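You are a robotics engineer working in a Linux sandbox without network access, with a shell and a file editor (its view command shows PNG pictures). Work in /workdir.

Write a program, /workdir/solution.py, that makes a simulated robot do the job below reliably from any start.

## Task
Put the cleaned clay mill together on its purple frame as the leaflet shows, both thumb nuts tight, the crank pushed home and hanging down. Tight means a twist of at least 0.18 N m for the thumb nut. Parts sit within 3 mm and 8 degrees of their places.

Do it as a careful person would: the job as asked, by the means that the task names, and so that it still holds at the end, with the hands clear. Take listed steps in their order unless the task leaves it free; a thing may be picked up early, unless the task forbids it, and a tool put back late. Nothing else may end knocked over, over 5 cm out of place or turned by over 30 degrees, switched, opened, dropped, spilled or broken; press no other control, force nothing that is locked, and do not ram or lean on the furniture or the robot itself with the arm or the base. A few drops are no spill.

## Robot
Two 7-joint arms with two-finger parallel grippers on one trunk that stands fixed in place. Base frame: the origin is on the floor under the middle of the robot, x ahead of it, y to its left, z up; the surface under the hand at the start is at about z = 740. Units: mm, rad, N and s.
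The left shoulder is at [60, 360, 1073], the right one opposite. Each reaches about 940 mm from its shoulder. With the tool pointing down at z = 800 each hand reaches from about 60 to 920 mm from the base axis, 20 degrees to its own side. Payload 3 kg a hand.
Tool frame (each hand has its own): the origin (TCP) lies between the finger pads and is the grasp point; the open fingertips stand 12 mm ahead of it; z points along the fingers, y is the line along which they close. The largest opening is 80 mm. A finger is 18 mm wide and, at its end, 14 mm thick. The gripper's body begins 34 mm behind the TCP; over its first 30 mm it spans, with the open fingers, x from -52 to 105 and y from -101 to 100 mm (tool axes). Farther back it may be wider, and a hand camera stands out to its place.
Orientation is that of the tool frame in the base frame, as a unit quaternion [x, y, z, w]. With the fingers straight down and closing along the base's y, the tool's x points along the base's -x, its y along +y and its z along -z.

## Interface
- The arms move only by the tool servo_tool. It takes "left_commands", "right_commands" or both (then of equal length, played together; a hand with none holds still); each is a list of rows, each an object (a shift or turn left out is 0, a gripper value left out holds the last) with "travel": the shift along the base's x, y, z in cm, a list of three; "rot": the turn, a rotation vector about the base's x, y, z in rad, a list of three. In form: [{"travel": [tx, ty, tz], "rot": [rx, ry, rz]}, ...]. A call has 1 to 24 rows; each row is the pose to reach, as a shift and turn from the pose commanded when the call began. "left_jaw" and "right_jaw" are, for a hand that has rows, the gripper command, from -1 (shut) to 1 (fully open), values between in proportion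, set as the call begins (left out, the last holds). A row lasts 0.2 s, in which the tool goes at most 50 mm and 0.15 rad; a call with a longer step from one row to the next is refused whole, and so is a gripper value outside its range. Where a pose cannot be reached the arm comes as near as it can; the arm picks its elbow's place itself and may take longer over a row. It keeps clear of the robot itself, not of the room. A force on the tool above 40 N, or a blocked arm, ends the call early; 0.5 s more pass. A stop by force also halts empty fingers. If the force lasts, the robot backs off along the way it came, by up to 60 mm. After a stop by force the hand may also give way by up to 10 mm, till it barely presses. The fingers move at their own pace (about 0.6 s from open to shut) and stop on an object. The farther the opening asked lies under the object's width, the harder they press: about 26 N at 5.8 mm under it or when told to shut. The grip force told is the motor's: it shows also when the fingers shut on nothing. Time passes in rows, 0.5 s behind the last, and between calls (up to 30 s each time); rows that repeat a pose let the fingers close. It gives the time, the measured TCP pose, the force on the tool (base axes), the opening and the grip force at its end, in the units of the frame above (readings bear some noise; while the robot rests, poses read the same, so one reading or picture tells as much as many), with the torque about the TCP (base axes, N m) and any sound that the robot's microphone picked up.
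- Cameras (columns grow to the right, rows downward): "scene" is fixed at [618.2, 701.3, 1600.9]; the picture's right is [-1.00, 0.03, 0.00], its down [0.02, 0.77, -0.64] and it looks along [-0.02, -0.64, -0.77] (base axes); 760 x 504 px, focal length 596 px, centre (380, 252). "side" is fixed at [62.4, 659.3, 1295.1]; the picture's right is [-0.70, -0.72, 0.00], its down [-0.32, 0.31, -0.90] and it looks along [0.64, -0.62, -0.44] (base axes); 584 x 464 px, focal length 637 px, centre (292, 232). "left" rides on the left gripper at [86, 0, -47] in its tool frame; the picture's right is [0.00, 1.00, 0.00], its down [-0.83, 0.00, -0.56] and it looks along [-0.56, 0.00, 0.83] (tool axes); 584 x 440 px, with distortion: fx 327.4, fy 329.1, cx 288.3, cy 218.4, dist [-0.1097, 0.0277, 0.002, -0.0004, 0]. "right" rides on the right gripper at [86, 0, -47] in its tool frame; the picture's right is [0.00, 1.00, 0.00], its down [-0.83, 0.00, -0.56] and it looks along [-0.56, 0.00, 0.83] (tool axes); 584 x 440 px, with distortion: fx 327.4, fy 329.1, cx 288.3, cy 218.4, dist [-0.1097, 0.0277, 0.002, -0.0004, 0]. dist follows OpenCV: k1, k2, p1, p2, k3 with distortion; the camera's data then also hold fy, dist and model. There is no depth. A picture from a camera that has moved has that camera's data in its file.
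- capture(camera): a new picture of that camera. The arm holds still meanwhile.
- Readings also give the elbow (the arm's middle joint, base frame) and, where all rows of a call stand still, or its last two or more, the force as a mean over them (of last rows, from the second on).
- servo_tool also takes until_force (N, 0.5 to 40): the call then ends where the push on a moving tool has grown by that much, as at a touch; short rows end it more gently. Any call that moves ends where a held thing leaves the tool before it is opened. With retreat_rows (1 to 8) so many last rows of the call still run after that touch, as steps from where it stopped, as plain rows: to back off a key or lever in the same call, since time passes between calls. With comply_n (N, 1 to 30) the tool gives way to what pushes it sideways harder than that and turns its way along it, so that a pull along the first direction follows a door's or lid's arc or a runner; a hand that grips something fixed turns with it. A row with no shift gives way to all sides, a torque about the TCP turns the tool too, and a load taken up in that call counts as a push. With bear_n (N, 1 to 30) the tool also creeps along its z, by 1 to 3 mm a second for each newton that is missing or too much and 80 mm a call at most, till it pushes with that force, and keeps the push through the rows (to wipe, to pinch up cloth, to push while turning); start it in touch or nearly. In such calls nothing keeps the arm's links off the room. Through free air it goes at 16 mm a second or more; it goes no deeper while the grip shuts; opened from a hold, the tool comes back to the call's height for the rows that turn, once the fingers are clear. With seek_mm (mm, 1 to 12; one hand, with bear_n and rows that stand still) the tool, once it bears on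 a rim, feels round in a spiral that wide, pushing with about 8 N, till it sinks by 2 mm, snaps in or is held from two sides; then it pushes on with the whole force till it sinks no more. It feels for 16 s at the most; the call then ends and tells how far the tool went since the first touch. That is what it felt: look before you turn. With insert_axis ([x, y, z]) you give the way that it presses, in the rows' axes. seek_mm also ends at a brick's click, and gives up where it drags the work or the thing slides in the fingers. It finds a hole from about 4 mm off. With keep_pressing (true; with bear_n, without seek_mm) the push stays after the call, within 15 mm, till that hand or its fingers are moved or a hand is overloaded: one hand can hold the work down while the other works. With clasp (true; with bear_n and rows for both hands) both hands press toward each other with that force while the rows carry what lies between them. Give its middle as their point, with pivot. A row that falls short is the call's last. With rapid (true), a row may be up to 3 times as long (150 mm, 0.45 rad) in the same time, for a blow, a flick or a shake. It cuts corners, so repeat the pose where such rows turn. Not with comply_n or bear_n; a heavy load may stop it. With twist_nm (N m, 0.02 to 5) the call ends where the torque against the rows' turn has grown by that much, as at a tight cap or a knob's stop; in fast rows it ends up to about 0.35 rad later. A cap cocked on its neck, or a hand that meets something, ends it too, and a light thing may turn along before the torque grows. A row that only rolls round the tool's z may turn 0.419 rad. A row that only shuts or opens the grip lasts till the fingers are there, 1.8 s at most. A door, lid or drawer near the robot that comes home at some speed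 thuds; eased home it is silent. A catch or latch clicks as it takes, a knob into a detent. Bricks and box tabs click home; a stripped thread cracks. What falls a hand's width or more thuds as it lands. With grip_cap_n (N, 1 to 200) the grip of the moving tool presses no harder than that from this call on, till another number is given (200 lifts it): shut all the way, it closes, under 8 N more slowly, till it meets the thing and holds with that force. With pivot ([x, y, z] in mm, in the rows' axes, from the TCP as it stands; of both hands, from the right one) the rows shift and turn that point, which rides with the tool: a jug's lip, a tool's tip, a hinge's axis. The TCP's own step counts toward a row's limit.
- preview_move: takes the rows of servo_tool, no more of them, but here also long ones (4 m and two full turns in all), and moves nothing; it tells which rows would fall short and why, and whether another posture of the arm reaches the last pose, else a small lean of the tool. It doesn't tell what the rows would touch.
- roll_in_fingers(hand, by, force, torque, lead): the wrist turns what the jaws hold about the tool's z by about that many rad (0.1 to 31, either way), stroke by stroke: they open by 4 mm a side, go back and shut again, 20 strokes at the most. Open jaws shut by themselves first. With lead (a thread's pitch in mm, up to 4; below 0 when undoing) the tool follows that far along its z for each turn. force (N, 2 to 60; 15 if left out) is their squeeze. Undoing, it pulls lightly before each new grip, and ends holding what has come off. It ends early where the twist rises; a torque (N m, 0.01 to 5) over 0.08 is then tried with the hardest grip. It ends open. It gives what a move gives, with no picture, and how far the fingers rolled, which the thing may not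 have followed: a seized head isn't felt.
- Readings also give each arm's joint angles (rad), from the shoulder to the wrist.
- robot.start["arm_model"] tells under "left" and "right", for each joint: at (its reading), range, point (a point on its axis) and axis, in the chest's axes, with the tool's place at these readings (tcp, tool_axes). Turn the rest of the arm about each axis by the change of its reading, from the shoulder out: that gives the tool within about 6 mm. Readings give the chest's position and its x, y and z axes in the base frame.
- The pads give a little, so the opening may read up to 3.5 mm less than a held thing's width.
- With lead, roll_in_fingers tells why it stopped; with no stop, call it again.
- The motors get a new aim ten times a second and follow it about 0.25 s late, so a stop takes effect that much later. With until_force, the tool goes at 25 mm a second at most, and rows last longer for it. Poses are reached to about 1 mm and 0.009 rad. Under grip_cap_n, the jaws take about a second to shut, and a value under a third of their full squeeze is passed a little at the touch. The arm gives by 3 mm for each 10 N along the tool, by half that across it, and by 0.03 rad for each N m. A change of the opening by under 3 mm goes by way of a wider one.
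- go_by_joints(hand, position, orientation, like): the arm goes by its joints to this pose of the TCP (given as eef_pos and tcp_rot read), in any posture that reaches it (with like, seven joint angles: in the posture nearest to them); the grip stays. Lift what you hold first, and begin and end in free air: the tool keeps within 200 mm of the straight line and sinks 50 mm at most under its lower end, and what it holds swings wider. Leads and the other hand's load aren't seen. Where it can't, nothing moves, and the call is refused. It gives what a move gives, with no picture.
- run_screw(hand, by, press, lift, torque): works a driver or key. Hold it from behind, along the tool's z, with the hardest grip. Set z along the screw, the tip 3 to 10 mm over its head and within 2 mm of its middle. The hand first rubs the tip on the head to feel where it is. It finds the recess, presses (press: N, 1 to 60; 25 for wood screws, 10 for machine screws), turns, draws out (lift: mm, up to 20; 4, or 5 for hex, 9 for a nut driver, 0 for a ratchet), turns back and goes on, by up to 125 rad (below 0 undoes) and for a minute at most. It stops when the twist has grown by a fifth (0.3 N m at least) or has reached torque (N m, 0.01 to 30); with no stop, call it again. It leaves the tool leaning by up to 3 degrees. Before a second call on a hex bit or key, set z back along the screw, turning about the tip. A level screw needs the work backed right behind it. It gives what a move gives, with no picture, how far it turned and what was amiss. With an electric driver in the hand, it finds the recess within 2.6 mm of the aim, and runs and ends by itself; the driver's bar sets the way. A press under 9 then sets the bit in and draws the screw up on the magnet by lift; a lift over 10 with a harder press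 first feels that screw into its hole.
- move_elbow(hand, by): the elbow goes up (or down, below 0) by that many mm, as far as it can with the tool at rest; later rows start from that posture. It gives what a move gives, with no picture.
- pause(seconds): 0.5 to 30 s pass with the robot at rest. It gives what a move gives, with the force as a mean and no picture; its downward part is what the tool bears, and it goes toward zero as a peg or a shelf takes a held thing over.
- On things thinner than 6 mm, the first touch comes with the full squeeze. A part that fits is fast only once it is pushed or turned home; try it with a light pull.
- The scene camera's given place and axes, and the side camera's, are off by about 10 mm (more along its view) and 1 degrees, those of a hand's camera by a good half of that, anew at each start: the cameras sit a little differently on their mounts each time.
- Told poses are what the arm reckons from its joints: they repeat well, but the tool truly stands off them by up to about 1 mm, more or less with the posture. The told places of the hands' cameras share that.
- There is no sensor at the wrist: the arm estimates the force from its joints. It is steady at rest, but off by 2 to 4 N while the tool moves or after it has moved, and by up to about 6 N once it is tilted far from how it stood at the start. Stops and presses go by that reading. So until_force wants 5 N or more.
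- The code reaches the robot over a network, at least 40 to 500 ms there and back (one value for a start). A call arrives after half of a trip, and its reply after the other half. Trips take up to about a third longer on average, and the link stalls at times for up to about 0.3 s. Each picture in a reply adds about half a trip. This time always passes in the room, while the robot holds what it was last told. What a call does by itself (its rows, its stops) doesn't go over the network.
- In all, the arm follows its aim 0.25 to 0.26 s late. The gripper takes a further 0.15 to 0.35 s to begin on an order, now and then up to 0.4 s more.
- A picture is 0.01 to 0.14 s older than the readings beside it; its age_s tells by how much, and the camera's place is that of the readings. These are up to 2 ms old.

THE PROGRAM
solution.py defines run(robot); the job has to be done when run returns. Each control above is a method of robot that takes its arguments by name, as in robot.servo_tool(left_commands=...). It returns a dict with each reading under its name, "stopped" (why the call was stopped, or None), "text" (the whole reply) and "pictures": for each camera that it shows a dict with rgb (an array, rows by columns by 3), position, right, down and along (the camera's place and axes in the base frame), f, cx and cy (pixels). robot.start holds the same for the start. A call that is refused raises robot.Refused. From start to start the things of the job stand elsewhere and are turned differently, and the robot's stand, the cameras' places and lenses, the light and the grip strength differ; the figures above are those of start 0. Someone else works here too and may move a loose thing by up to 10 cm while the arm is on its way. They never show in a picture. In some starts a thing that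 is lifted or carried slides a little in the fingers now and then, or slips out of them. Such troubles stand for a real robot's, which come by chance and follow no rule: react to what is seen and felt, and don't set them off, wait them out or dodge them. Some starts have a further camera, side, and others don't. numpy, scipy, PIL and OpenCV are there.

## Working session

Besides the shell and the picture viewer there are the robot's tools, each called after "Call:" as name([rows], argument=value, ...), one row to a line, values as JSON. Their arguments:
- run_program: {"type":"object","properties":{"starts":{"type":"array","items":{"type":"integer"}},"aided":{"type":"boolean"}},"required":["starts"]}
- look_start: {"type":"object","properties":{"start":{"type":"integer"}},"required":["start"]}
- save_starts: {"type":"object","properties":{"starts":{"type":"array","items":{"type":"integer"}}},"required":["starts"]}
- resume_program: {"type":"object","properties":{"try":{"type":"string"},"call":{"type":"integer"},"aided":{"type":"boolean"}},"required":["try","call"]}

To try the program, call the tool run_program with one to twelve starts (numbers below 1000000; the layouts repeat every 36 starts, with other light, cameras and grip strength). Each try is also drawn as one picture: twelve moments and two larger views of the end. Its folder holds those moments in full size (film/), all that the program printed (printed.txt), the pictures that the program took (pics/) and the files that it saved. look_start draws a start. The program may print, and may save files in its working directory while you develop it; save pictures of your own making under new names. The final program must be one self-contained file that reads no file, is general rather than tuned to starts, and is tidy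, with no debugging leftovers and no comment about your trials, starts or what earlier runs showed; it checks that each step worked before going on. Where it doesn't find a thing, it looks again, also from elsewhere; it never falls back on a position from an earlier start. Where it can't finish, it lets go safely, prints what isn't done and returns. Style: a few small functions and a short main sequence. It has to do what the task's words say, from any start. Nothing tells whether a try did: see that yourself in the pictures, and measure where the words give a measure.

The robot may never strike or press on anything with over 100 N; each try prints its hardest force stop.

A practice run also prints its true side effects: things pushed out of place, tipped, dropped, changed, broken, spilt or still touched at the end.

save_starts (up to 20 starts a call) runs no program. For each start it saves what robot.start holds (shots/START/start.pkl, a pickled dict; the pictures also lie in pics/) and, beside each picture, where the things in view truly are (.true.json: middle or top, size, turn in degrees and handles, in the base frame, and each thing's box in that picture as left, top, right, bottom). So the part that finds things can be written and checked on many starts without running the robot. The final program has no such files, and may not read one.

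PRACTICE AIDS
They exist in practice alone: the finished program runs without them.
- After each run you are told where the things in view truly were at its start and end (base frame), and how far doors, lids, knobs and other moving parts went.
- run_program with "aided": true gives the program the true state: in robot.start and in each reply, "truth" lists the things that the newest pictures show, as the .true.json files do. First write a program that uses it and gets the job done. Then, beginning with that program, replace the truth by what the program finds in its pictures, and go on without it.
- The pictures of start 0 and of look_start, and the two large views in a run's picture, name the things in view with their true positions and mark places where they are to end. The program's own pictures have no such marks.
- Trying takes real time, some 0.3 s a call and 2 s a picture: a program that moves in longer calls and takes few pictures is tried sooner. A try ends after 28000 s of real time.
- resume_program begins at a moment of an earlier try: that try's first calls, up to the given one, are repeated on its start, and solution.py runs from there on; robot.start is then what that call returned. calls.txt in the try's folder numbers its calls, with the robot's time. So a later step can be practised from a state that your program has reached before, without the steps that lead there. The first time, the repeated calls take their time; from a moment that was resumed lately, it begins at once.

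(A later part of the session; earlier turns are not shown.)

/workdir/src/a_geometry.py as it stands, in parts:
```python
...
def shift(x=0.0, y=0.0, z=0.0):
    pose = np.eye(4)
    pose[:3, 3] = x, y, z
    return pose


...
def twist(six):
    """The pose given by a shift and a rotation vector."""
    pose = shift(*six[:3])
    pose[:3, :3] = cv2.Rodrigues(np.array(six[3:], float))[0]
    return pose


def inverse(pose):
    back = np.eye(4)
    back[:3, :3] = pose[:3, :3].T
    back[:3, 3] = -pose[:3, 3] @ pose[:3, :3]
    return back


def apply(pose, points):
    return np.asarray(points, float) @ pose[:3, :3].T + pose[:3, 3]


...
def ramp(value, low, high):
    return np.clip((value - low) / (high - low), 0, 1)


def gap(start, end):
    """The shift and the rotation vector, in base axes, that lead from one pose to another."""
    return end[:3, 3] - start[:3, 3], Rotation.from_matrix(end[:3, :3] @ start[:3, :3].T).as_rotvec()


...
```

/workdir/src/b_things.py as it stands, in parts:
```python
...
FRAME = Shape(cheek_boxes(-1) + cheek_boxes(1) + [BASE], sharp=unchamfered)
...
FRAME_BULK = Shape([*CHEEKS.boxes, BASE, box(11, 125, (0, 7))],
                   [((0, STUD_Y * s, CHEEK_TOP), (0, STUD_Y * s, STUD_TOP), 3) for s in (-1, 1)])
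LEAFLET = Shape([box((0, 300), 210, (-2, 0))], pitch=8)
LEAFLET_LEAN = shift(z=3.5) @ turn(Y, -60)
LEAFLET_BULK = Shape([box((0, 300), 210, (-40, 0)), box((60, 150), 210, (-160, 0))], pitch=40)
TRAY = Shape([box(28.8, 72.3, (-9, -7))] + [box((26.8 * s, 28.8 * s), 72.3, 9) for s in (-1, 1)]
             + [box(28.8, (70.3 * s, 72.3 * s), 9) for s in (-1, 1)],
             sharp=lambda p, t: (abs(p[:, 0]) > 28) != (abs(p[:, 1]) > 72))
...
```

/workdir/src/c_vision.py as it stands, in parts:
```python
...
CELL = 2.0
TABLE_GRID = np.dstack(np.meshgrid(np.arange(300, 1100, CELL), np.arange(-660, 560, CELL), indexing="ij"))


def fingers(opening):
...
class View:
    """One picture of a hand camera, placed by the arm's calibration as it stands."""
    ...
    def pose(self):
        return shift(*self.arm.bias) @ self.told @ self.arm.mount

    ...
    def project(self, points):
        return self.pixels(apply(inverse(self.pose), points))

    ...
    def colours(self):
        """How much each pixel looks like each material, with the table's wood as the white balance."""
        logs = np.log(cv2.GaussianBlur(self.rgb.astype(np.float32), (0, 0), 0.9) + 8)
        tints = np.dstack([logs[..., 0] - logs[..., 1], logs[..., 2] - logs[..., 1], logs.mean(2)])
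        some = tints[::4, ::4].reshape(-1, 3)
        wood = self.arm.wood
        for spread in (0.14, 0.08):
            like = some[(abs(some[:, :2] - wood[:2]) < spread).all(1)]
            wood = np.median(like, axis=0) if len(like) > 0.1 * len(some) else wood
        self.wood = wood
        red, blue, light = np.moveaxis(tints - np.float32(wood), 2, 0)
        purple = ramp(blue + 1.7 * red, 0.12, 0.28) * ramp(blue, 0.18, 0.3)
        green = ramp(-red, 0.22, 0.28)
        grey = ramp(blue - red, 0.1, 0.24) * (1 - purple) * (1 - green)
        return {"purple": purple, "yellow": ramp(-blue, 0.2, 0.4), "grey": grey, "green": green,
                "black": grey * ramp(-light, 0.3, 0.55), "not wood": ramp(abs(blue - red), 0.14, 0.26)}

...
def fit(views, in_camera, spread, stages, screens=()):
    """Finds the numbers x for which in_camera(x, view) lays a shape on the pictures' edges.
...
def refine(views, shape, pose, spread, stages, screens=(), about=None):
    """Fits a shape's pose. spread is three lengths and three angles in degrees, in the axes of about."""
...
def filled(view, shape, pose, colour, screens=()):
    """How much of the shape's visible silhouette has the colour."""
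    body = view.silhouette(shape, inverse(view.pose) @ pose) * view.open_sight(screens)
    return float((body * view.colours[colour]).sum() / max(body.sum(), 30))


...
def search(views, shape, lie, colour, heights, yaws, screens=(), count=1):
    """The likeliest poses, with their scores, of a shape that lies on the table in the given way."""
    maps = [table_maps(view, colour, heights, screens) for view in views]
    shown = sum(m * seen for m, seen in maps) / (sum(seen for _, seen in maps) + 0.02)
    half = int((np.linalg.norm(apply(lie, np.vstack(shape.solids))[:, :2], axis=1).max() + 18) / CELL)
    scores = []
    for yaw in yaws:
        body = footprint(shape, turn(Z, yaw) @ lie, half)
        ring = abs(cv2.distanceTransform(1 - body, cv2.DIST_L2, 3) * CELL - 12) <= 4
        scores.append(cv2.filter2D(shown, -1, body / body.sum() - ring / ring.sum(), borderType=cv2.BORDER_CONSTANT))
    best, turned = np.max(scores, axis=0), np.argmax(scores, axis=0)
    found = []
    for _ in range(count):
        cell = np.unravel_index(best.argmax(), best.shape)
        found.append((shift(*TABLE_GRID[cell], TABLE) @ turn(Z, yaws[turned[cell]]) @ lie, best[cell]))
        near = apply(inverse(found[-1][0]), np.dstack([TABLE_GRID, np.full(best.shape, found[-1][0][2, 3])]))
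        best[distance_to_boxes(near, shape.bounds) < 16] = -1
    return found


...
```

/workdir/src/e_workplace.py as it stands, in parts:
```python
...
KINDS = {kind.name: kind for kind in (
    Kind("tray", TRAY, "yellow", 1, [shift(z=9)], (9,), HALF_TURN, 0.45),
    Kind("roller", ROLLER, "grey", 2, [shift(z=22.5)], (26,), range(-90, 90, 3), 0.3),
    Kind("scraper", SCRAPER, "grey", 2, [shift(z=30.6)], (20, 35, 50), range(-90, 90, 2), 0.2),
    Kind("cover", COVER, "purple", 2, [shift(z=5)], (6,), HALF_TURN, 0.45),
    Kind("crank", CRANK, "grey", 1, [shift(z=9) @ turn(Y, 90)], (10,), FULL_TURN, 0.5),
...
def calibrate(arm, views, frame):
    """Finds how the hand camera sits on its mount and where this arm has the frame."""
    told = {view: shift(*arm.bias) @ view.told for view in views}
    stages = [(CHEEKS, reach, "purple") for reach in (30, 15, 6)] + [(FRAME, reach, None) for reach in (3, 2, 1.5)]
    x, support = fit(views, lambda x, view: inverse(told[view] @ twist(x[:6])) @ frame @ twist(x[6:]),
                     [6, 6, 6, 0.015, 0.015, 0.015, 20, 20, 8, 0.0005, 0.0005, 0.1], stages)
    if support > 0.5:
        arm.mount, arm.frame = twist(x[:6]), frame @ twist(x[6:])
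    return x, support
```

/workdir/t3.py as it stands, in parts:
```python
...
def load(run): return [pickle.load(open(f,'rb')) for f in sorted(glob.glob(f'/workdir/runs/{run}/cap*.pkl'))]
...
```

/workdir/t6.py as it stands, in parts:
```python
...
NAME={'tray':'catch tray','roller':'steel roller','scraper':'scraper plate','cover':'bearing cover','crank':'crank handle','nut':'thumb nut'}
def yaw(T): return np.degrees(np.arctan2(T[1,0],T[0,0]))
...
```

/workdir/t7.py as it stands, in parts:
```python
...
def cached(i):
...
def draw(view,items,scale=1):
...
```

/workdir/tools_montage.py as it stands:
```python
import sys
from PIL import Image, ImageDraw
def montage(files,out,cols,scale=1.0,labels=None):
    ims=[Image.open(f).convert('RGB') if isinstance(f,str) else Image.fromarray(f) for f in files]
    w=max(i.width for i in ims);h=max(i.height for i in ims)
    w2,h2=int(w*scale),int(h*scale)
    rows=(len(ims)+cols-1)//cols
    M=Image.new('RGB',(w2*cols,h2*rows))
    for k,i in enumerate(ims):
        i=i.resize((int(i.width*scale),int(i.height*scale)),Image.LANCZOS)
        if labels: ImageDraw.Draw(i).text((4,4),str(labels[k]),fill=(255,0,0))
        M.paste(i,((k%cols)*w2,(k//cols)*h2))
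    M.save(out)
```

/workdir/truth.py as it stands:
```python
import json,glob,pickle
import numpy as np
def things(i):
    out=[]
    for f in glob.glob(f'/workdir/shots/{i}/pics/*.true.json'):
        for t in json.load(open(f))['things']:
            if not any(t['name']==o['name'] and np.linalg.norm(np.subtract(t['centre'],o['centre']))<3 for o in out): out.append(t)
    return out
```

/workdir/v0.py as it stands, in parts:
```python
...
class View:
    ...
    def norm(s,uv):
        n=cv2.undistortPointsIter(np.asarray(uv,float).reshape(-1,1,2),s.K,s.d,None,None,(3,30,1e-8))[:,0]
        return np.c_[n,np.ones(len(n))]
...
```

View /workdir/tmp/a.png

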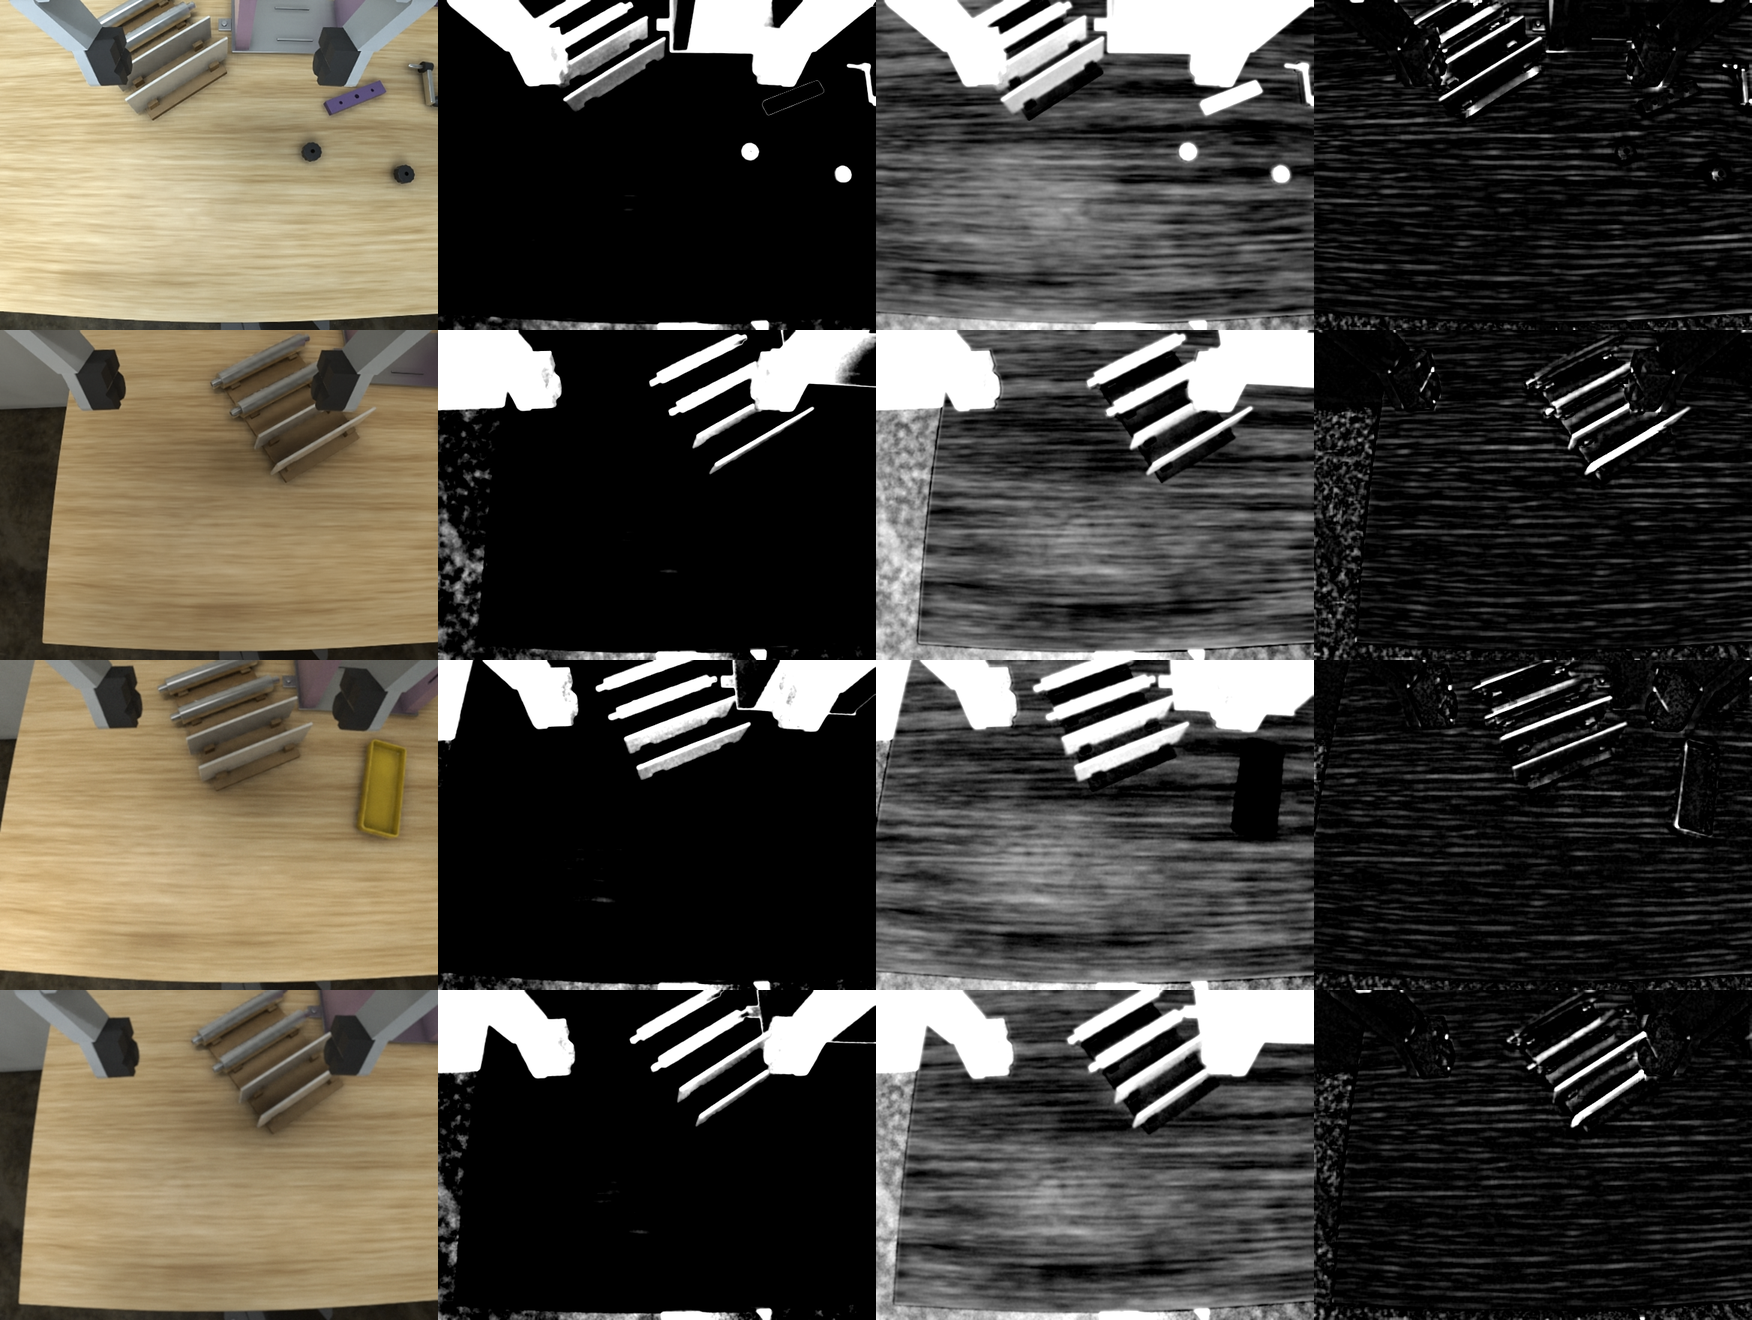

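```bash
cd /workdir && python - <<'E'
s=open('src/c_vision.py').read()
s=s.replace('''        return {"purple": purple, "yellow": ramp(-blue, 0.2, 0.4), "grey": grey, "green": green,
''','''        ridge = ramp(cv2.morphologyEx(light, cv2.MORPH_TOPHAT, np.ones((15, 15))), 0.08, 0.25)
        return {"purple": purple, "yellow": ramp(-blue, 0.2, 0.4), "grey": grey, "bright line": ridge * grey ** 0.5,
''')
s=s.replace('''    best, turned = np.max(scores, axis=0), np.argmax(scores, axis=0)
''','''    best, turned = np.max(scores, axis=0) * WITHIN_REACH, np.argmax(scores, axis=0)
''')
s=s.replace('''indexing="ij"))
''','''indexing="ij"))
WITHIN_REACH = (np.linalg.norm(abs(TABLE_GRID) - (60, 360), axis=2) < 930) & (TABLE_GRID[..., 1] < 500)
''',1)
open('src/c_vision.py','w').write(s)
s=open('src/e_workplace.py').read()
s=s.replace('''"grey", 2, [shift(z=30.6)], (20, 35, 50)''','''"bright line", 2, [shift(z=30.6)], (53,)''')
open('src/e_workplace.py','w').write(s)
E
cat > t8.py <<'E'
exec(open('/workdir/t7.py').read().split("\nif __name__")[0])
R={k:[] for k in KINDS}
for i in S:
    arms,views=cached(i); T=things(i)
    frame=arms['right'].frame
    sc=[(FRAME_BULK,frame)]
    (p,s),=search(views[:6],LEAFLET,LEAFLET_LEAN,'not wood',(0,),range(-20,21,4),sc)
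    q,sup=refine(views[:6],LEAFLET,p,(30,30,1,.01,1,6),[(20,'not wood'),(10,None),(5,None),(3,None),(2,None)],sc)
    sc.append((LEAFLET_BULK,q))
    for k in KINDS.values():
        t0=time.time()
        F=search(views,k.shape,k.lies[0],k.colour,k.heights,k.yaws,sc,k.count+1)
        out='%2d'%i; add=[]
        for p,s in F:
            p,sup=refine(views,k.shape,p,(5,5,1,.5,.5,4),[(5,None),(3,None),(2,None)],sc)
            c=apply(p,(0,-14,-30) if k.name=='crank' else (0,0,0))
            e=min([np.linalg.norm(c[:2]-t['centre'][:2]) for t in T if t['name']==NAME[k.name]])
            out+=' | %.2f s%.2f e%.1f z%.1f'%(s,sup,e,p[2,3])+(' @%d,%d'%tuple(c[:2]) if e>8 else '')
            add.append((k.shape,p))
        sc+=add[:k.count]
        R[k.name].append(out)
for k in R: print(k); print('\n'.join(R[k]))
E
python t8.py
```

```text
tray
 0 | 0.98 s0.66 e3.0 z745.0 | 0.27 s0.40 e62.2 z746.9 @872,-213
 2 | 0.86 s0.77 e0.1 z747.7 | 0.28 s0.54 e59.2 z749.3 @916,-390
 3 | 0.93 s0.77 e4.0 z747.7 | 0.28 s0.45 e82.5 z748.6 @831,-156
 7 | 0.98 s0.57 e1.6 z748.5 | 0.27 s0.44 e60.0 z749.5 @856,-138
 9 | 0.90 s0.70 e3.8 z746.7 | 0.26 s0.59 e61.3 z748.3 @877,-235
16 | 0.90 s0.59 e1.9 z748.3 | 0.31 s0.27 e89.1 z749.5 @864,-267
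19 | 0.90 s0.55 e0.7 z750.0 | 0.26 s0.36 e60.2 z748.1 @573,-171
21 | 0.93 s0.71 e3.7 z747.2 | 0.30 s0.25 e86.3 z747.1 @862,-282
24 | 0.90 s0.80 e3.1 z746.7 | 0.27 s0.30 e61.9 z748.1 @873,-269
25 | 0.96 s0.64 e3.1 z746.6 | 0.28 s0.41 e83.7 z746.7 @887,-107
33 | 0.91 s0.60 e2.3 z746.4 | 0.26 s0.32 e62.9 z747.0 @570,17
34 | 0.94 s0.63 e4.9 z745.3 | 0.31 s0.31 e82.2 z746.6 @856,-203
roller
 0 | 0.84 s0.86 e0.6 z761.0 | 0.79 s0.75 e1.2 z760.1 | 0.59 s0.36 e53.9 z761.8 @598,283
 2 | 0.83 s0.75 e1.1 z761.4 | 0.81 s0.75 e0.9 z761.3 | 0.65 s0.37 e54.4 z763.9 @673,243
 3 | 0.87 s0.86 e0.8 z763.0 | 0.83 s0.81 e0.8 z762.7 | 0.59 s0.23 e985.9 z762.6 @894,-620
 7 | 0.83 s0.70 e1.2 z760.5 | 0.79 s0.70 e0.1 z761.4 | 0.48 s0.45 e779.0 z763.2 @881,-565
 9 | 0.81 s0.75 e0.4 z761.4 | 0.81 s0.76 e0.7 z761.5 | 0.49 s0.47 e907.3 z763.5 @878,-546
16 | 0.86 s0.77 e1.7 z762.3 | 0.82 s0.72 e1.8 z762.8 | 0.55 s0.35 e99.6 z763.2 @609,187
19 | 0.86 s0.86 e0.6 z760.9 | 0.83 s0.69 e1.3 z760.4 | 0.54 s0.35 e56.0 z764.2 @658,231
21 | 0.87 s0.83 e0.9 z763.2 | 0.84 s0.79 e1.2 z762.6 | 0.63 s0.29 e55.1 z763.3 @670,240
24 | 0.79 s0.85 e0.1 z762.0 | 0.76 s0.73 e0.3 z761.8 | 0.42 s0.15 e334.8 z758.3 @777,473
25 | 0.85 s0.87 e0.8 z762.5 | 0.80 s0.80 e0.6 z762.0 | 0.55 s0.37 e56.4 z764.6 @671,279
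33 | 0.80 s0.74 e1.9 z761.0 | 0.78 s0.70 e2.5 z761.3 | 0.49 s0.30 e669.4 z761.3 @770,-436
34 | 0.81 s0.85 e1.1 z761.0 | 0.79 s0.63 e1.6 z763.0 | 0.44 s0.33 e667.4 z761.4 @768,-492
scraper
 0 | 0.80 s0.78 e0.4 z768.9 | 0.68 s0.78 e1.1 z769.4 | 0.45 s0.45 e863.3 z770.4 @809,-558
 2 | 0.82 s0.83 e1.2 z769.4 | 0.80 s0.84 e0.7 z769.4 | 0.50 s0.34 e849.9 z772.3 @908,-575
 3 | 0.84 s0.84 e0.7 z769.9 | 0.77 s0.89 e0.6 z770.4 | 0.49 s0.20 e899.5 z770.1 @911,-558
 7 | 0.74 s0.75 e2.0 z770.1 | 0.69 s0.78 e1.6 z770.2 | 0.44 s0.35 e794.6 z771.3 @910,-524
 9 | 0.87 s0.76 e1.0 z769.9 | 0.78 s0.86 e1.0 z770.1 | 0.42 s0.43 e858.6 z770.8 @854,-458
16 | 0.84 s0.67 e1.9 z771.0 | 0.81 s0.71 e0.6 z769.9 | 0.38 s0.25 e823.9 z770.6 @857,-624
19 | 0.86 s0.78 e0.7 z769.3 | 0.74 s0.74 e0.4 z769.5 | 0.49 s0.35 e825.9 z771.3 @914,-555
21 | 0.88 s0.84 e0.2 z770.8 | 0.79 s0.88 e0.4 z771.0 | 0.44 s0.29 e859.6 z771.1 @897,-594
24 | 0.87 s0.81 e0.7 z770.3 | 0.80 s0.83 e0.5 z769.8 | 0.36 s0.55 e98.6 z769.5 @483,159
25 | 0.88 s0.90 e0.6 z770.9 | 0.74 s0.83 e3.6 z771.1 | 0.35 s0.36 e809.6 z770.3 @843,-515
33 | 0.84 s0.74 e0.5 z768.2 | 0.74 s0.70 e0.5 z768.5 | 0.51 s0.36 e764.6 z769.9 @859,-522
34 | 0.90 s0.82 e0.8 z769.4 | 0.82 s0.84 e0.2 z769.1 | 0.35 s0.46 e103.1 z769.4 @528,214
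cover
 0 | 0.96 s0.79 e0.2 z744.2 | 0.94 s0.88 e1.2 z744.2 | 0.30 s0.57 e60.9 z744.2 @883,-165
 2 | 0.97 s0.81 e0.7 z744.0 | 0.96 s0.93 e2.2 z745.5 | 0.27 s0.37 e67.3 z745.7 @701,-328
 3 | 0.96 s0.91 e0.1 z745.2 | 0.95 s0.91 e0.4 z745.4 | 0.28 s0.43 e65.2 z745.9 @549,69
 7 | 0.97 s0.87 e0.8 z745.0 | 0.94 s0.73 e0.8 z745.6 | 0.26 s0.47 e67.3 z744.8 @843,29
 9 | 0.97 s0.81 e0.8 z744.8 | 0.96 s0.82 e1.3 z744.3 | 0.28 s0.40 e64.7 z744.4 @579,-31
16 | 0.96 s0.99 e0.4 z745.3 | 0.95 s0.85 e1.6 z745.2 | 0.29 s0.51 e66.3 z745.0 @746,-252
19 | 0.95 s0.78 e0.2 z744.1 | 0.94 s0.72 e0.3 z744.0 | 0.29 s0.31 e62.3 z744.1 @730,-211
21 | 0.98 s0.94 e0.5 z744.2 | 0.96 s0.95 e0.9 z744.2 | 0.28 s0.32 e65.2 z744.2 @715,-265
24 | 0.98 s0.96 e0.6 z744.4 | 0.97 s0.95 e0.2 z744.4 | 0.27 s0.35 e65.9 z744.5 @562,-206
25 | 0.98 s0.95 e0.9 z744.6 | 0.95 s0.86 e0.5 z745.3 | 0.28 s0.35 e65.1 z744.9 @778,-218
33 | 0.96 s0.69 e2.5 z745.9 | 0.94 s0.74 e1.7 z741.5 | 0.27 s0.33 e64.5 z743.2 @695,-228
34 | 0.96 s0.92 e0.2 z742.9 | 0.92 s0.96 e0.5 z743.3 | 0.27 s0.37 e69.2 z742.8 @730,-207
crank
 0 | 0.83 s0.69 e0.3 z748.6 | 0.53 s0.25 e109.6 z747.8 @683,-207
 2 | 0.82 s0.67 e0.7 z748.3 | 0.41 s0.21 e342.6 z749.0 @863,-441
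 3 | 0.78 s0.70 e1.2 z748.5 | 0.50 s0.39 e510.9 z748.6 @849,-572
 7 | 0.78 s0.70 e0.1 z748.9 | 0.45 s0.40 e377.6 z746.7 @861,-387
 9 | 0.78 s0.71 e0.6 z748.3 | 0.52 s0.45 e559.0 z749.2 @899,-613
16 | 0.81 s0.66 e1.2 z749.4 | 0.43 s0.32 e442.0 z747.6 @888,-638
19 | 0.75 s0.72 e0.2 z748.6 | 0.45 s0.34 e295.9 z747.8 @805,-386
21 | 0.82 s0.77 e0.1 z747.8 | 0.42 s0.21 e347.0 z748.9 @807,-436
24 | 0.82 s0.63 e0.3 z748.2 | 0.43 s0.32 e386.1 z749.5 @903,-636
25 | 0.78 s0.74 e1.1 z748.2 | 0.47 s0.38 e188.1 z749.1 @804,-387
33 | 0.79 s0.65 e0.9 z746.5 | 0.46 s0.33 e278.1 z747.9 @809,-386
34 | 0.79 s0.70 e1.6 z747.6 | 0.42 s0.31 e185.1 z749.2 @802,-436
nut
 0 | 0.81 s0.85 e0.5 z746.4 | 0.80 s0.84 e0.4 z746.4 | 0.53 s0.37 e191.0 z748.2 @631,-424
 2 | 0.78 s0.75 e0.6 z747.1 | 0.76 s0.85 e1.2 z746.1 | 0.56 s0.33 e292.2 z749.1 @682,-467
 3 | 0.77 s0.86 e1.1 z748.2 | 0.74 s0.94 e0.6 z747.5 | 0.58 s0.36 e327.0 z748.7 @632,-323
 7 | 0.73 s0.80 e0.6 z747.6 | 0.67 s0.89 e0.5 z747.3 | 0.52 s0.42 e370.0 z748.9 @683,-421
 9 | 0.78 s0.88 e2.2 z746.0 | 0.77 s0.84 e0.4 z747.9 | 0.59 s0.37 e168.6 z748.6 @680,-326
16 | 0.77 s0.91 e0.4 z747.8 | 0.72 s0.84 e1.5 z748.3 | 0.54 s0.39 e135.3 z748.1 @632,-519
19 | 0.77 s0.80 e0.6 z746.6 | 0.71 s0.78 e0.6 z747.3 | 0.57 s0.41 e500.1 z748.4 @633,-420
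21 | 0.77 s0.83 e0.7 z747.5 | 0.75 s0.82 e0.4 z747.4 | 0.52 s0.34 e485.7 z748.1 @633,-469
24 | 0.75 s0.86 e0.2 z747.5 | 0.73 s0.92 e0.6 z746.8 | 0.54 s0.37 e338.9 z747.9 @632,-519
25 | 0.74 s0.84 e0.5 z748.1 | 0.73 s0.85 e0.3 z747.9 | 0.62 s0.46 e495.8 z748.3 @629,-425
33 | 0.76 s0.50 e2.1 z748.0 | 0.74 s0.56 e1.9 z747.9 | 0.57 s0.40 e401.9 z748.1 @634,-416
34 | 0.79 s0.85 e1.4 z746.4 | 0.74 s0.79 e0.1 z746.7 | 0.55 s0.34 e310.7 z748.0 @631,-469
```

```bash
cd /workdir && python - <<'E'
s=open('src/e_workplace.py').read()
s=s.replace("for reach in (3, 2, 1.5)]","for reach in (5, 4, 3, 2, 2, 1.5)]").replace("20, 20, 8, 0.0005, 0.0005, 0.1]","20, 20, 0.2, 0.0005, 0.0005, 0.1]")
open('src/e_workplace.py','w').write(s)
E
rm tmp/calib*.pkl; python t6.py | cut -c1-110; cat > tmp/x.py <<'E'
exec(open('/workdir/t7.py').read().split("\nif __name__")[0])
arms,views=cached(0)
c=pickle.load(open('runs/006_start0/cap24.pkl','rb')); print(type(c), c.keys() if isinstance(c,dict) else [type(x) for x in c])
E
python - < tmp/x.py
```

```text
0 l [ 3.45  0.93 -1.53] [-0.29  0.06  0.11] [704.89  -0.48 739.39] -0.17 sup 0.96 bias [-0.08 -0.55  0.22] [0.
0 r [ 1.77 -3.78  2.  ] [-0.16  0.37  0.  ] [704.88   0.22 740.27] 0.02 sup 0.96 bias [-0.69  0.03  0.61] [0.1
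2 l [ 3.57 -3.61 -0.73] [-0.47 -0.48 -0.55] [754.72 -50.01 740.27] -0.17 sup 0.96 bias [-0.51  0.24  0.19] [0.
2 r [ -4.72   0.12 -12.27] [ 0.35  1.12 -0.19] [755.08 -50.06 739.55] 0.53 sup 0.95 bias [0.16 0.5  0.43] [0.3
3 l [-0.27 -1.25 -4.21] [-0.51  0.24 -0.23] [705.43 100.24 740.46] 0.16 sup 0.98 bias [-0.66  0.16  0.12] [0.1
3 r [ 0.   -1.27 -1.04] [ 0.05 -0.02 -0.26] [705.58  99.91 740.49] -0.27 sup 0.96 bias [0.27 1.09 0.51] [0.24 
7 l [ 0.36 -3.05 -7.44] [-0.09  0.17  0.84] [754.73  -0.49 740.38] -0.12 sup 0.96 bias [-0.2  -0.6   0.01] [0.
7 r [ 2.76 -3.52 -8.29] [-0.39 -0.29  0.02] [755.05   0.27 740.41] -0.01 sup 0.97 bias [-0.36  0.24  0.04] [0.
9 l [ 3.53 -2.88  3.44] [-0.29  0.24  0.02] [755.07 100.65 740.18] 0.21 sup 0.96 bias [ 0.14 -0.1   0.12] [0.1
9 r [ 0.89 -0.08  5.49] [-0.28  0.15  0.34] [754.76  99.95 740.46] -0.47 sup 0.97 bias [-0.56  0.21  0.18] [0.
16 l [  1.44   1.41 -12.16] [-0.18 -0.24 -0.01] [ 704.19 -100.33  740.12] 0.05 sup 0.95 bias [ 0.28 -0.58  0.5
16 r [-7.18 -2.59  5.05] [0.22 0.29 0.69] [704.09 -98.89 740.62] 0.01 sup 0.97 bias [-0.28 -0.61  0.34] [0.4  
19 l [ 3.8   0.99 -3.01] [-0.19 -0.14 -0.24] [704.3   -0.49 740.67] 0.58 sup 0.95 bias [-0.25  0.27  0.08] [0.
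19 r [-4.02 -5.73  0.83] [ 0.43  0.68 -0.53] [705.17  -0.2  739.71] 0.03 sup 0.96 bias [0.22 0.69 0.24] [0.18 
21 l [ -3.6   -2.46 -10.47] [ 0.05 -0.16 -0.24] [705.01 -50.15 740.12] 0.21 sup 0.94 bias [ 0.35 -0.05 -0.14] 
21 r [-0.96  2.2   4.76] [-0.04 -0.4  -0.25] [705.32 -50.15 740.24] 0.06 sup 0.96 bias [ 0.13 -0.92  0.2 ] [0.
24 l [-1.7  -1.51 -1.27] [ 0.02  0.11 -0.27] [ 704.97 -100.09  740.  ] -0.05 sup 0.96 bias [-0.63  0.03  0.19]
24 r [-0.03 -4.25  1.55] [ 0.01  0.13 -0.06] [704.84 -99.29 740.12] -0.03 sup 0.95 bias [-0.13  0.72  0.11] [0
25 l [ 4.36 -1.29 -1.02] [-0.6   0.04 -0.63] [704.98  -0.09 740.44] 0.16 sup 0.96 bias [0.42 0.36 0.39] [0.25 
25 r [-2.37 -2.04 -4.98] [0.33 0.01 0.13] [704.36  -0.05 740.42] -0.19 sup 0.98 bias [ 0.43 -0.2   0.41] [0.28
33 l [ 8.08 -5.31  2.08] [-0.43 -0.19  0.12] [704.85  -0.71 740.22] -0.51 sup 0.89 bias [ 0.21 -0.32  0.17] [0
33 r [ -4.05 -11.06  -9.35] [ 0.39  1.03 -0.46] [705.43   0.61 739.08] 0.47 sup 0.93 bias [-0.39 -0.12  0.07] 
34 l [ 4.96  1.2  -2.01] [0.16 0.3  0.8 ] [704.99 -50.1  739.73] -0.39 sup 0.94 bias [ 0.72 -0.13  0.14] [0.18
34 r [ 1.1  -5.65 11.69] [ 0.3  -0.07  0.63] [704.7  -50.35 739.53] -0.07 sup 0.97 bias [-0.65 -0.63  0.16] [0
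<class 'dict'> dict_keys(['position', 'right', 'down', 'along', 'f', 'cx', 'cy', 'fy', 'dist', 'model', 'age_s', 'rgb', 'cam', 'state', 'truth'])
```

```bash
cd /workdir && cat > tmp/x.py <<'E'
exec(open('/workdir/t7.py').read().split("\nif __name__")[0])
for i in (2,9,19,33,34):
    arms,views=cached(i)
    for a,vs in zip(arms.values(),(views[6:9],views[9:])):
        told={v:v.pose for v in vs}; frame=a.frame
        def inc(x,v): 
            K=np.diag([1+x[12],1+x[12],1,1.]); K[0,2]=x[13]; K[1,2]=x[14]
            return K@inverse(told[v]@twist(x[:6]))@frame@twist(x[6:12])
        x,s=fit(vs,inc,[6,6,6,.015,.015,.015,20,20,5,.0005,.0005,.1,.02,.02,.02],[(FRAME,r,None) for r in (3,2,2,1.5)])
        out=''
        for v in vs:
            p,su=refine([v],FRAME,frame,(3,3,3,1,1,1),[(3,None),(2,None),(1.5,None)],about=frame@shift(z=100))
            d=gap(frame@shift(z=100),p@shift(z=100)); out+=' | %s %s %.2f'%(d[0].round(1),np.degrees(d[1]).round(1),su)
        print(i,a.name[0],'f%% %.2f'%(x[12]*100),(x[13:]*328).round(1),'%.2f'%s,out)
E
python - < tmp/x.py
```

```text
2 l f% 0.18 [-0.5  0.2] 0.96  | [ 0.1  0.  -0.2] [0.  0.1 0. ] 0.97 | [-0.   0.1  0.2] [ 0.   0.1 -0. ] 0.95 | [0.  0.  0.2] [-0.1 -0.  -0. ] 0.96
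2 r f% 0.06 [-1.2 -0.3] 0.95  | [-0.   0.  -0.1] [-0.   0.1  0. ] 0.90 | [ 0.2  0.1 -0.1] [ 0. -0. -0.] 0.97 | [-0.   0.1  0.1] [-0.3  0.2 -0. ] 0.98
9 l f% 0.31 [-0.6  0.2] 0.97  | [ 0. -0. -0.] [0.  0.1 0. ] 0.98 | [0.  0.  0.1] [-0.  0. -0.] 0.96 | [-0.   0.1 -0.1] [-0.1 -0.1  0. ] 0.96
9 r f% -0.74 [ 0.  -1.8] 0.97  | [-0.   0.   0.2] [-0.  -0.2 -0. ] 0.97 | [-0.2  0.2 -0.4] [ 0.   0.1 -0. ] 0.96 | [ 0.1 -0.   0.1] [0.1 0.  0. ] 0.98
19 l f% -0.15 [-1.2 -0.8] 0.95  | [ 0.1  0.  -0. ] [0. 0. 0.] 0.96 | [-0.2  0.   0.1] [ 0.   0.2 -0. ] 0.96 | [0.1 0.  0.2] [-0.2 -0.1 -0. ] 0.95
19 r f% 0.15 [-1.1 -0.7] 0.96  | [-0.  -0.  -0.1] [0. 0. 0.] 0.96 | [ 0.2  0.1 -0. ] [ 0. -0. -0.] 0.95 | [-0.1 -0.   0.2] [-0.1  0.1 -0. ] 0.95
33 l f% 0.70 [0.1 0.1] 0.89  | [-0.1  0.2 -0.7] [-0.1  0.  -0.1] 0.97 | [ 0.5 -0.3  0. ] [ 0. -0. -0.] 0.95 | [-0.1 -0.   0.4] [0.4 0.1 0. ] 0.89
33 r f% -0.11 [-1.8 -0.4] 0.94  | [-0.  -0.   0.1] [ 0.1 -0.   0.1] 0.93 | [ 0.3 -0.1 -0.1] [-0.  -0.1 -0.1] 0.98 | [-0.2 -0.  -0.1] [-0.1 -0.  -0.1] 0.92
34 l f% 0.66 [-0.2  0.3] 0.94  | [-0.   0.  -0.2] [-0.1  0.  -0.1] 0.93 | [0.2 0.1 0.2] [ 0. -0. -0.] 0.95 | [-0.1 -0.   0.1] [ 0.2 -0.   0. ] 0.94
34 r f% 0.01 [-0.6 -0.4] 0.97  | [-0.   0.  -0.1] [-0.  0.  0.] 0.97 | [ 0.1  0.  -0.1] [-0. -0.  0.] 0.97 | [-0.  -0.   0.1] [-0.1  0.1 -0. ] 0.98
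```

```bash
cd /workdir && cat > tmp/x.py <<'E'
exec(open('/workdir/t7.py').read().split("\nif __name__")[0])
arms,views=cached(0)
vs=[]
for r in ('005','006'):
  for f in sorted(glob.glob(f'runs/{r}_start0/cap*.pkl')):
    c=pickle.load(open(f,'rb'))
    if c['cam']=='right':
        v=View(arms['right'],c); v.f=f; vs.append(v)
sc=[(FRAME_BULK,arms['right'].frame)]
(p,s),=search(views,TRAY,shift(z=9),'yellow',(9,),HALF_TURN,sc)
vs=[v for v in vs if np.linalg.norm(v.pose[:3,3]-p[:3,3])<300 and filled(v,TRAY,p,'yellow',sc)>.8]
print([v.f[5:8]+v.f[-6:-4] for v in vs])
q,s=refine(vs,TRAY,p,(5,5,.05,.01,.01,4),[(10,'yellow'),(5,'yellow'),(3,'yellow')],sc); print(q[:3,3],yaw(q),s)
def crop(v,q,shape,sc=3,w=130):
    im=draw(v,[(shape,q)],sc); u,vv=(np.array(v.rgb.shape[1::-1])-v.project(q[:3,3]))*sc
    im=np.pad(im,((w*sc,)*2,(w*sc,)*2,(0,0)))
    return im[int(vv)+40*sc:int(vv)+2*w*sc-40*sc,int(u):int(u)+2*w*sc]
vs.sort(key=lambda v:np.linalg.norm(v.pose[:3,3]-p[:3,3]))
montage([crop(v,q,TRAY,2,160) for v in vs[:6]],'tmp/a.png',3,1)
E
python - < tmp/x.py
```

```text
['00504', '00509', '00510', '00513', '00514', '00517', '00623', '00624', '00625']
[ 826.36 -174.02  748.98] 1.4934876374530897 0.4797768479776848
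```

View /workdir/tmp/a.png

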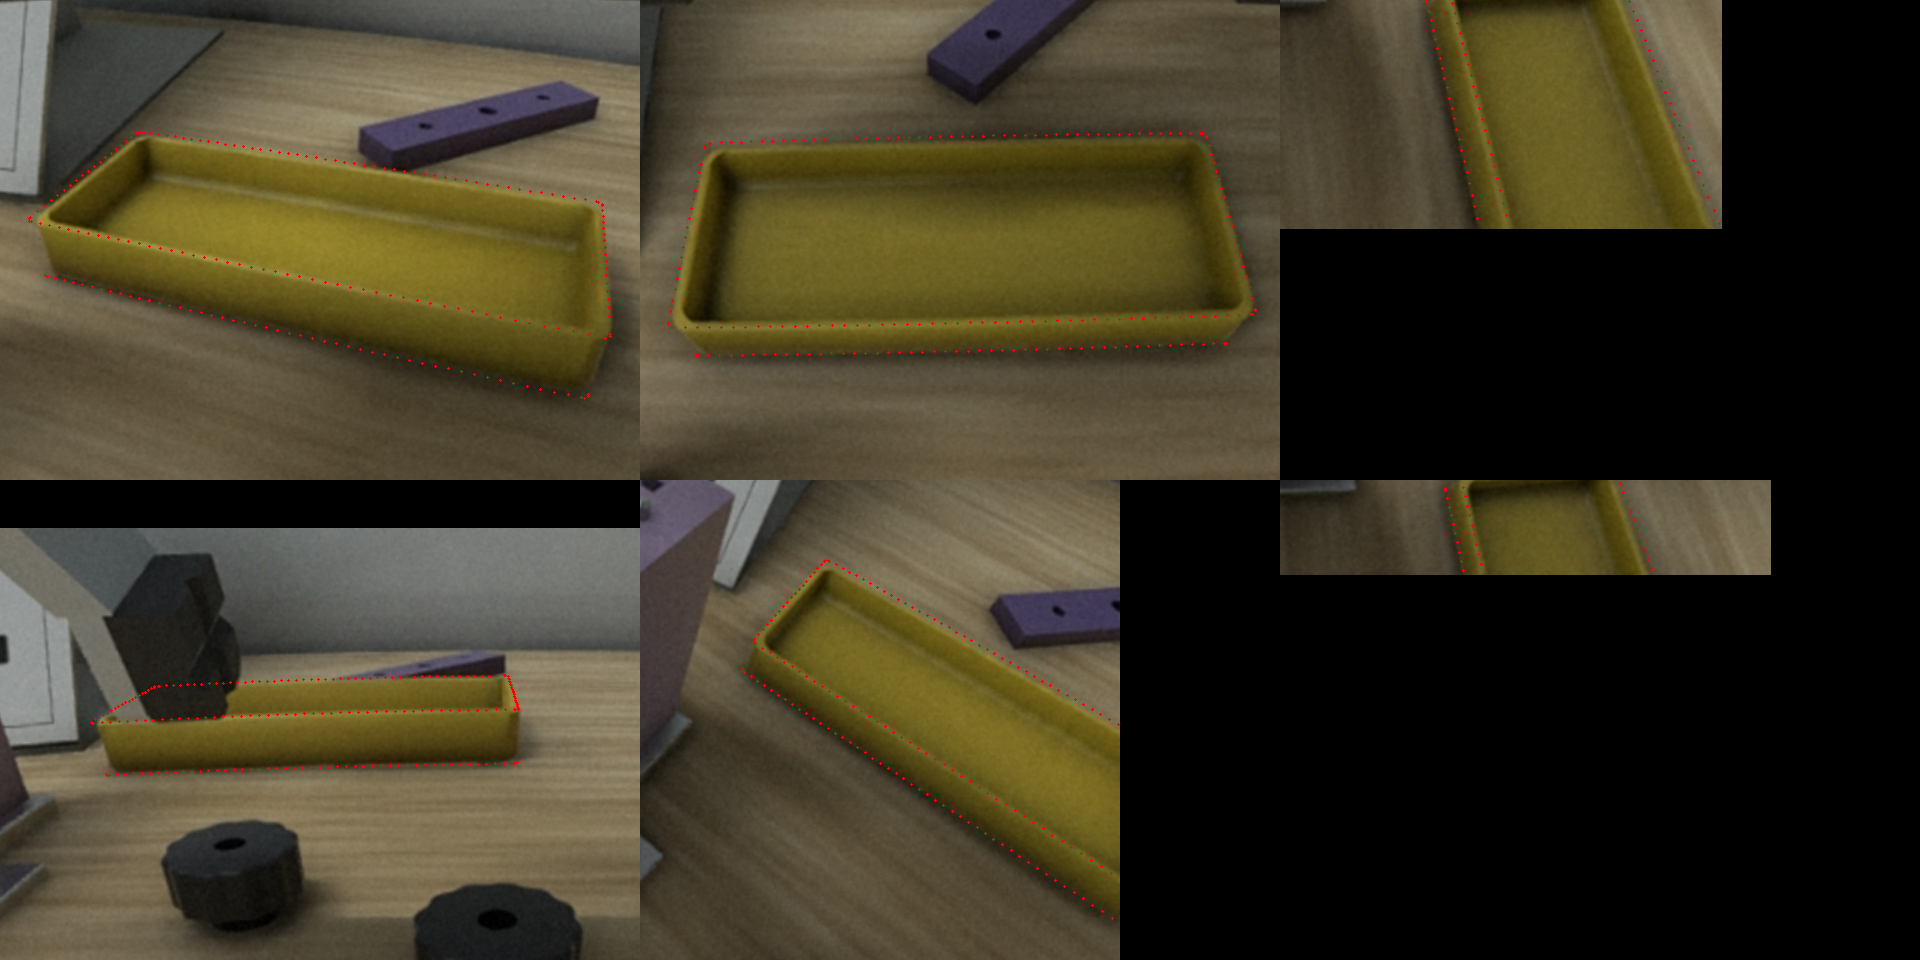

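```bash
cd /workdir && cat > t9.py <<'E'
exec(open('/workdir/t7.py').read().split("\nif __name__")[0])
arms,views=cached(0)
VS=[]
for r in ('005','006'):
  for f in sorted(glob.glob(f'runs/{r}_start0/cap*.pkl')):
    c=pickle.load(open(f,'rb'))
    v=View(arms[c['cam']],c); v.f=f; VS.append(v)
sc=[(FRAME_BULK,arms['right'].frame)]
def crop(v,q,shape,sc=3,w=130,h=90):
    im=draw(v,[(shape,q)],sc); u,vv=(np.array(v.rgb.shape[1::-1])-v.project(apply(q,np.vstack(shape.solids).mean(0))))*sc
    im=np.pad(im,((h*sc,)*2,(w*sc,)*2,(0,0)))
    return im[int(vv):int(vv)+2*h*sc,int(u):int(u)+2*w*sc]
ims=[]
for k in KINDS.values():
  for p,s in search(views,k.shape,k.lies[0],k.colour,k.heights,k.yaws,sc,k.count):
    inside=lambda v:(abs(v.project(p[:3,3])-v.centre)<v.centre*.9).all()
    vs=[v for v in VS if np.linalg.norm(v.pose[:3,3]-p[:3,3])<260 and inside(v) and filled(v,k.shape,p,'not wood',sc)>.5]
    p,s0=refine(vs,k.shape,p,(5,5,1,.5,.5,4),[(6,None),(4,None),(3,None)],sc)
    x,s=fit(vs,lambda x,v:inverse(v.pose)@p@twist(x[:6])@np.diag([*(1+x[6:]),1]),[3,3,3,.03,.03,.03,.1,.1,.1],[(k.shape,r,None) for r in (4,3,3,2,2)],sc)
    h=np.ptp(np.vstack(k.shape.solids),axis=0)/2; q=p@twist(x[:6])
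    print(k.name,len(vs),q[:3,3],np.degrees(x[3:6]),h,h*(1+x[6:]),'%.2f %.2f'%(s0,s))
    if k.name in('crank','nut') and len(ims)<8:
        vs.sort(key=lambda v:np.linalg.norm(v.pose[:3,3]-p[:3,3]))
        ims+=[crop(v,p,k.shape,*((2,120,100) if k.name=='crank' else (4,60,50))) for v in vs[:4]]
montage(ims,'tmp/a.png',4,1)
E
python t9.py
```

```text
tray 2 [ 827.54 -174.3   745.84] [-0.2   0.18 -0.09] [28.8 72.3  9. ] [28.29 73.1   9.58] 0.53 0.76
roller 6 [707.66 297.64 761.9 ] [0.03 0.03 0.02] [12.4 90.  12.4] [12.45 89.38 12.11] 0.85 0.91
roller 7 [651.92 287.91 761.57] [-0.01  0.01  0.03] [12.4 90.  12.4] [12.27 89.48 12.19] 0.67 0.72
scraper 4 [595.26 278.11 770.06] [-0.01 -0.01  0.05] [ 2.   84.   22.75] [ 1.92 83.09 22.2 ] 0.75 0.82
scraper 3 [551.23 270.4  770.08] [-0.02  0.34  0.01] [ 2.   84.   22.75] [ 1.94 83.12 22.  ] 0.66 0.88
cover 2 [508.09  56.75 745.08] [-0.75  0.02  0.04] [52. 11.  5.] [51.16 10.77  4.68] 0.64 0.98
cover 1 [ 931.35 -205.79  743.51] [ 0.03 -0.03 -0.06] [52. 11.  5.] [52.12 10.92  4.79] 0.99 0.98
crank 8 [ 612.49 -148.86  748.26] [-0.22  1.08  1.39] [ 9.   37.5  38.75] [10.13 36.09 38.72] 0.47 0.62
nut 4 [ 667.38 -237.33  747.94] [-0.6  -0.36  0.08] [13.6 13.6  8. ] [13.19 13.42  7.72] 0.63 0.76
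nut 5 [ 697.83 -183.16  748.04] [-0.02  0.22  0.04] [13.6 13.6  8. ] [13.4  13.14  7.49] 0.72 0.84
```

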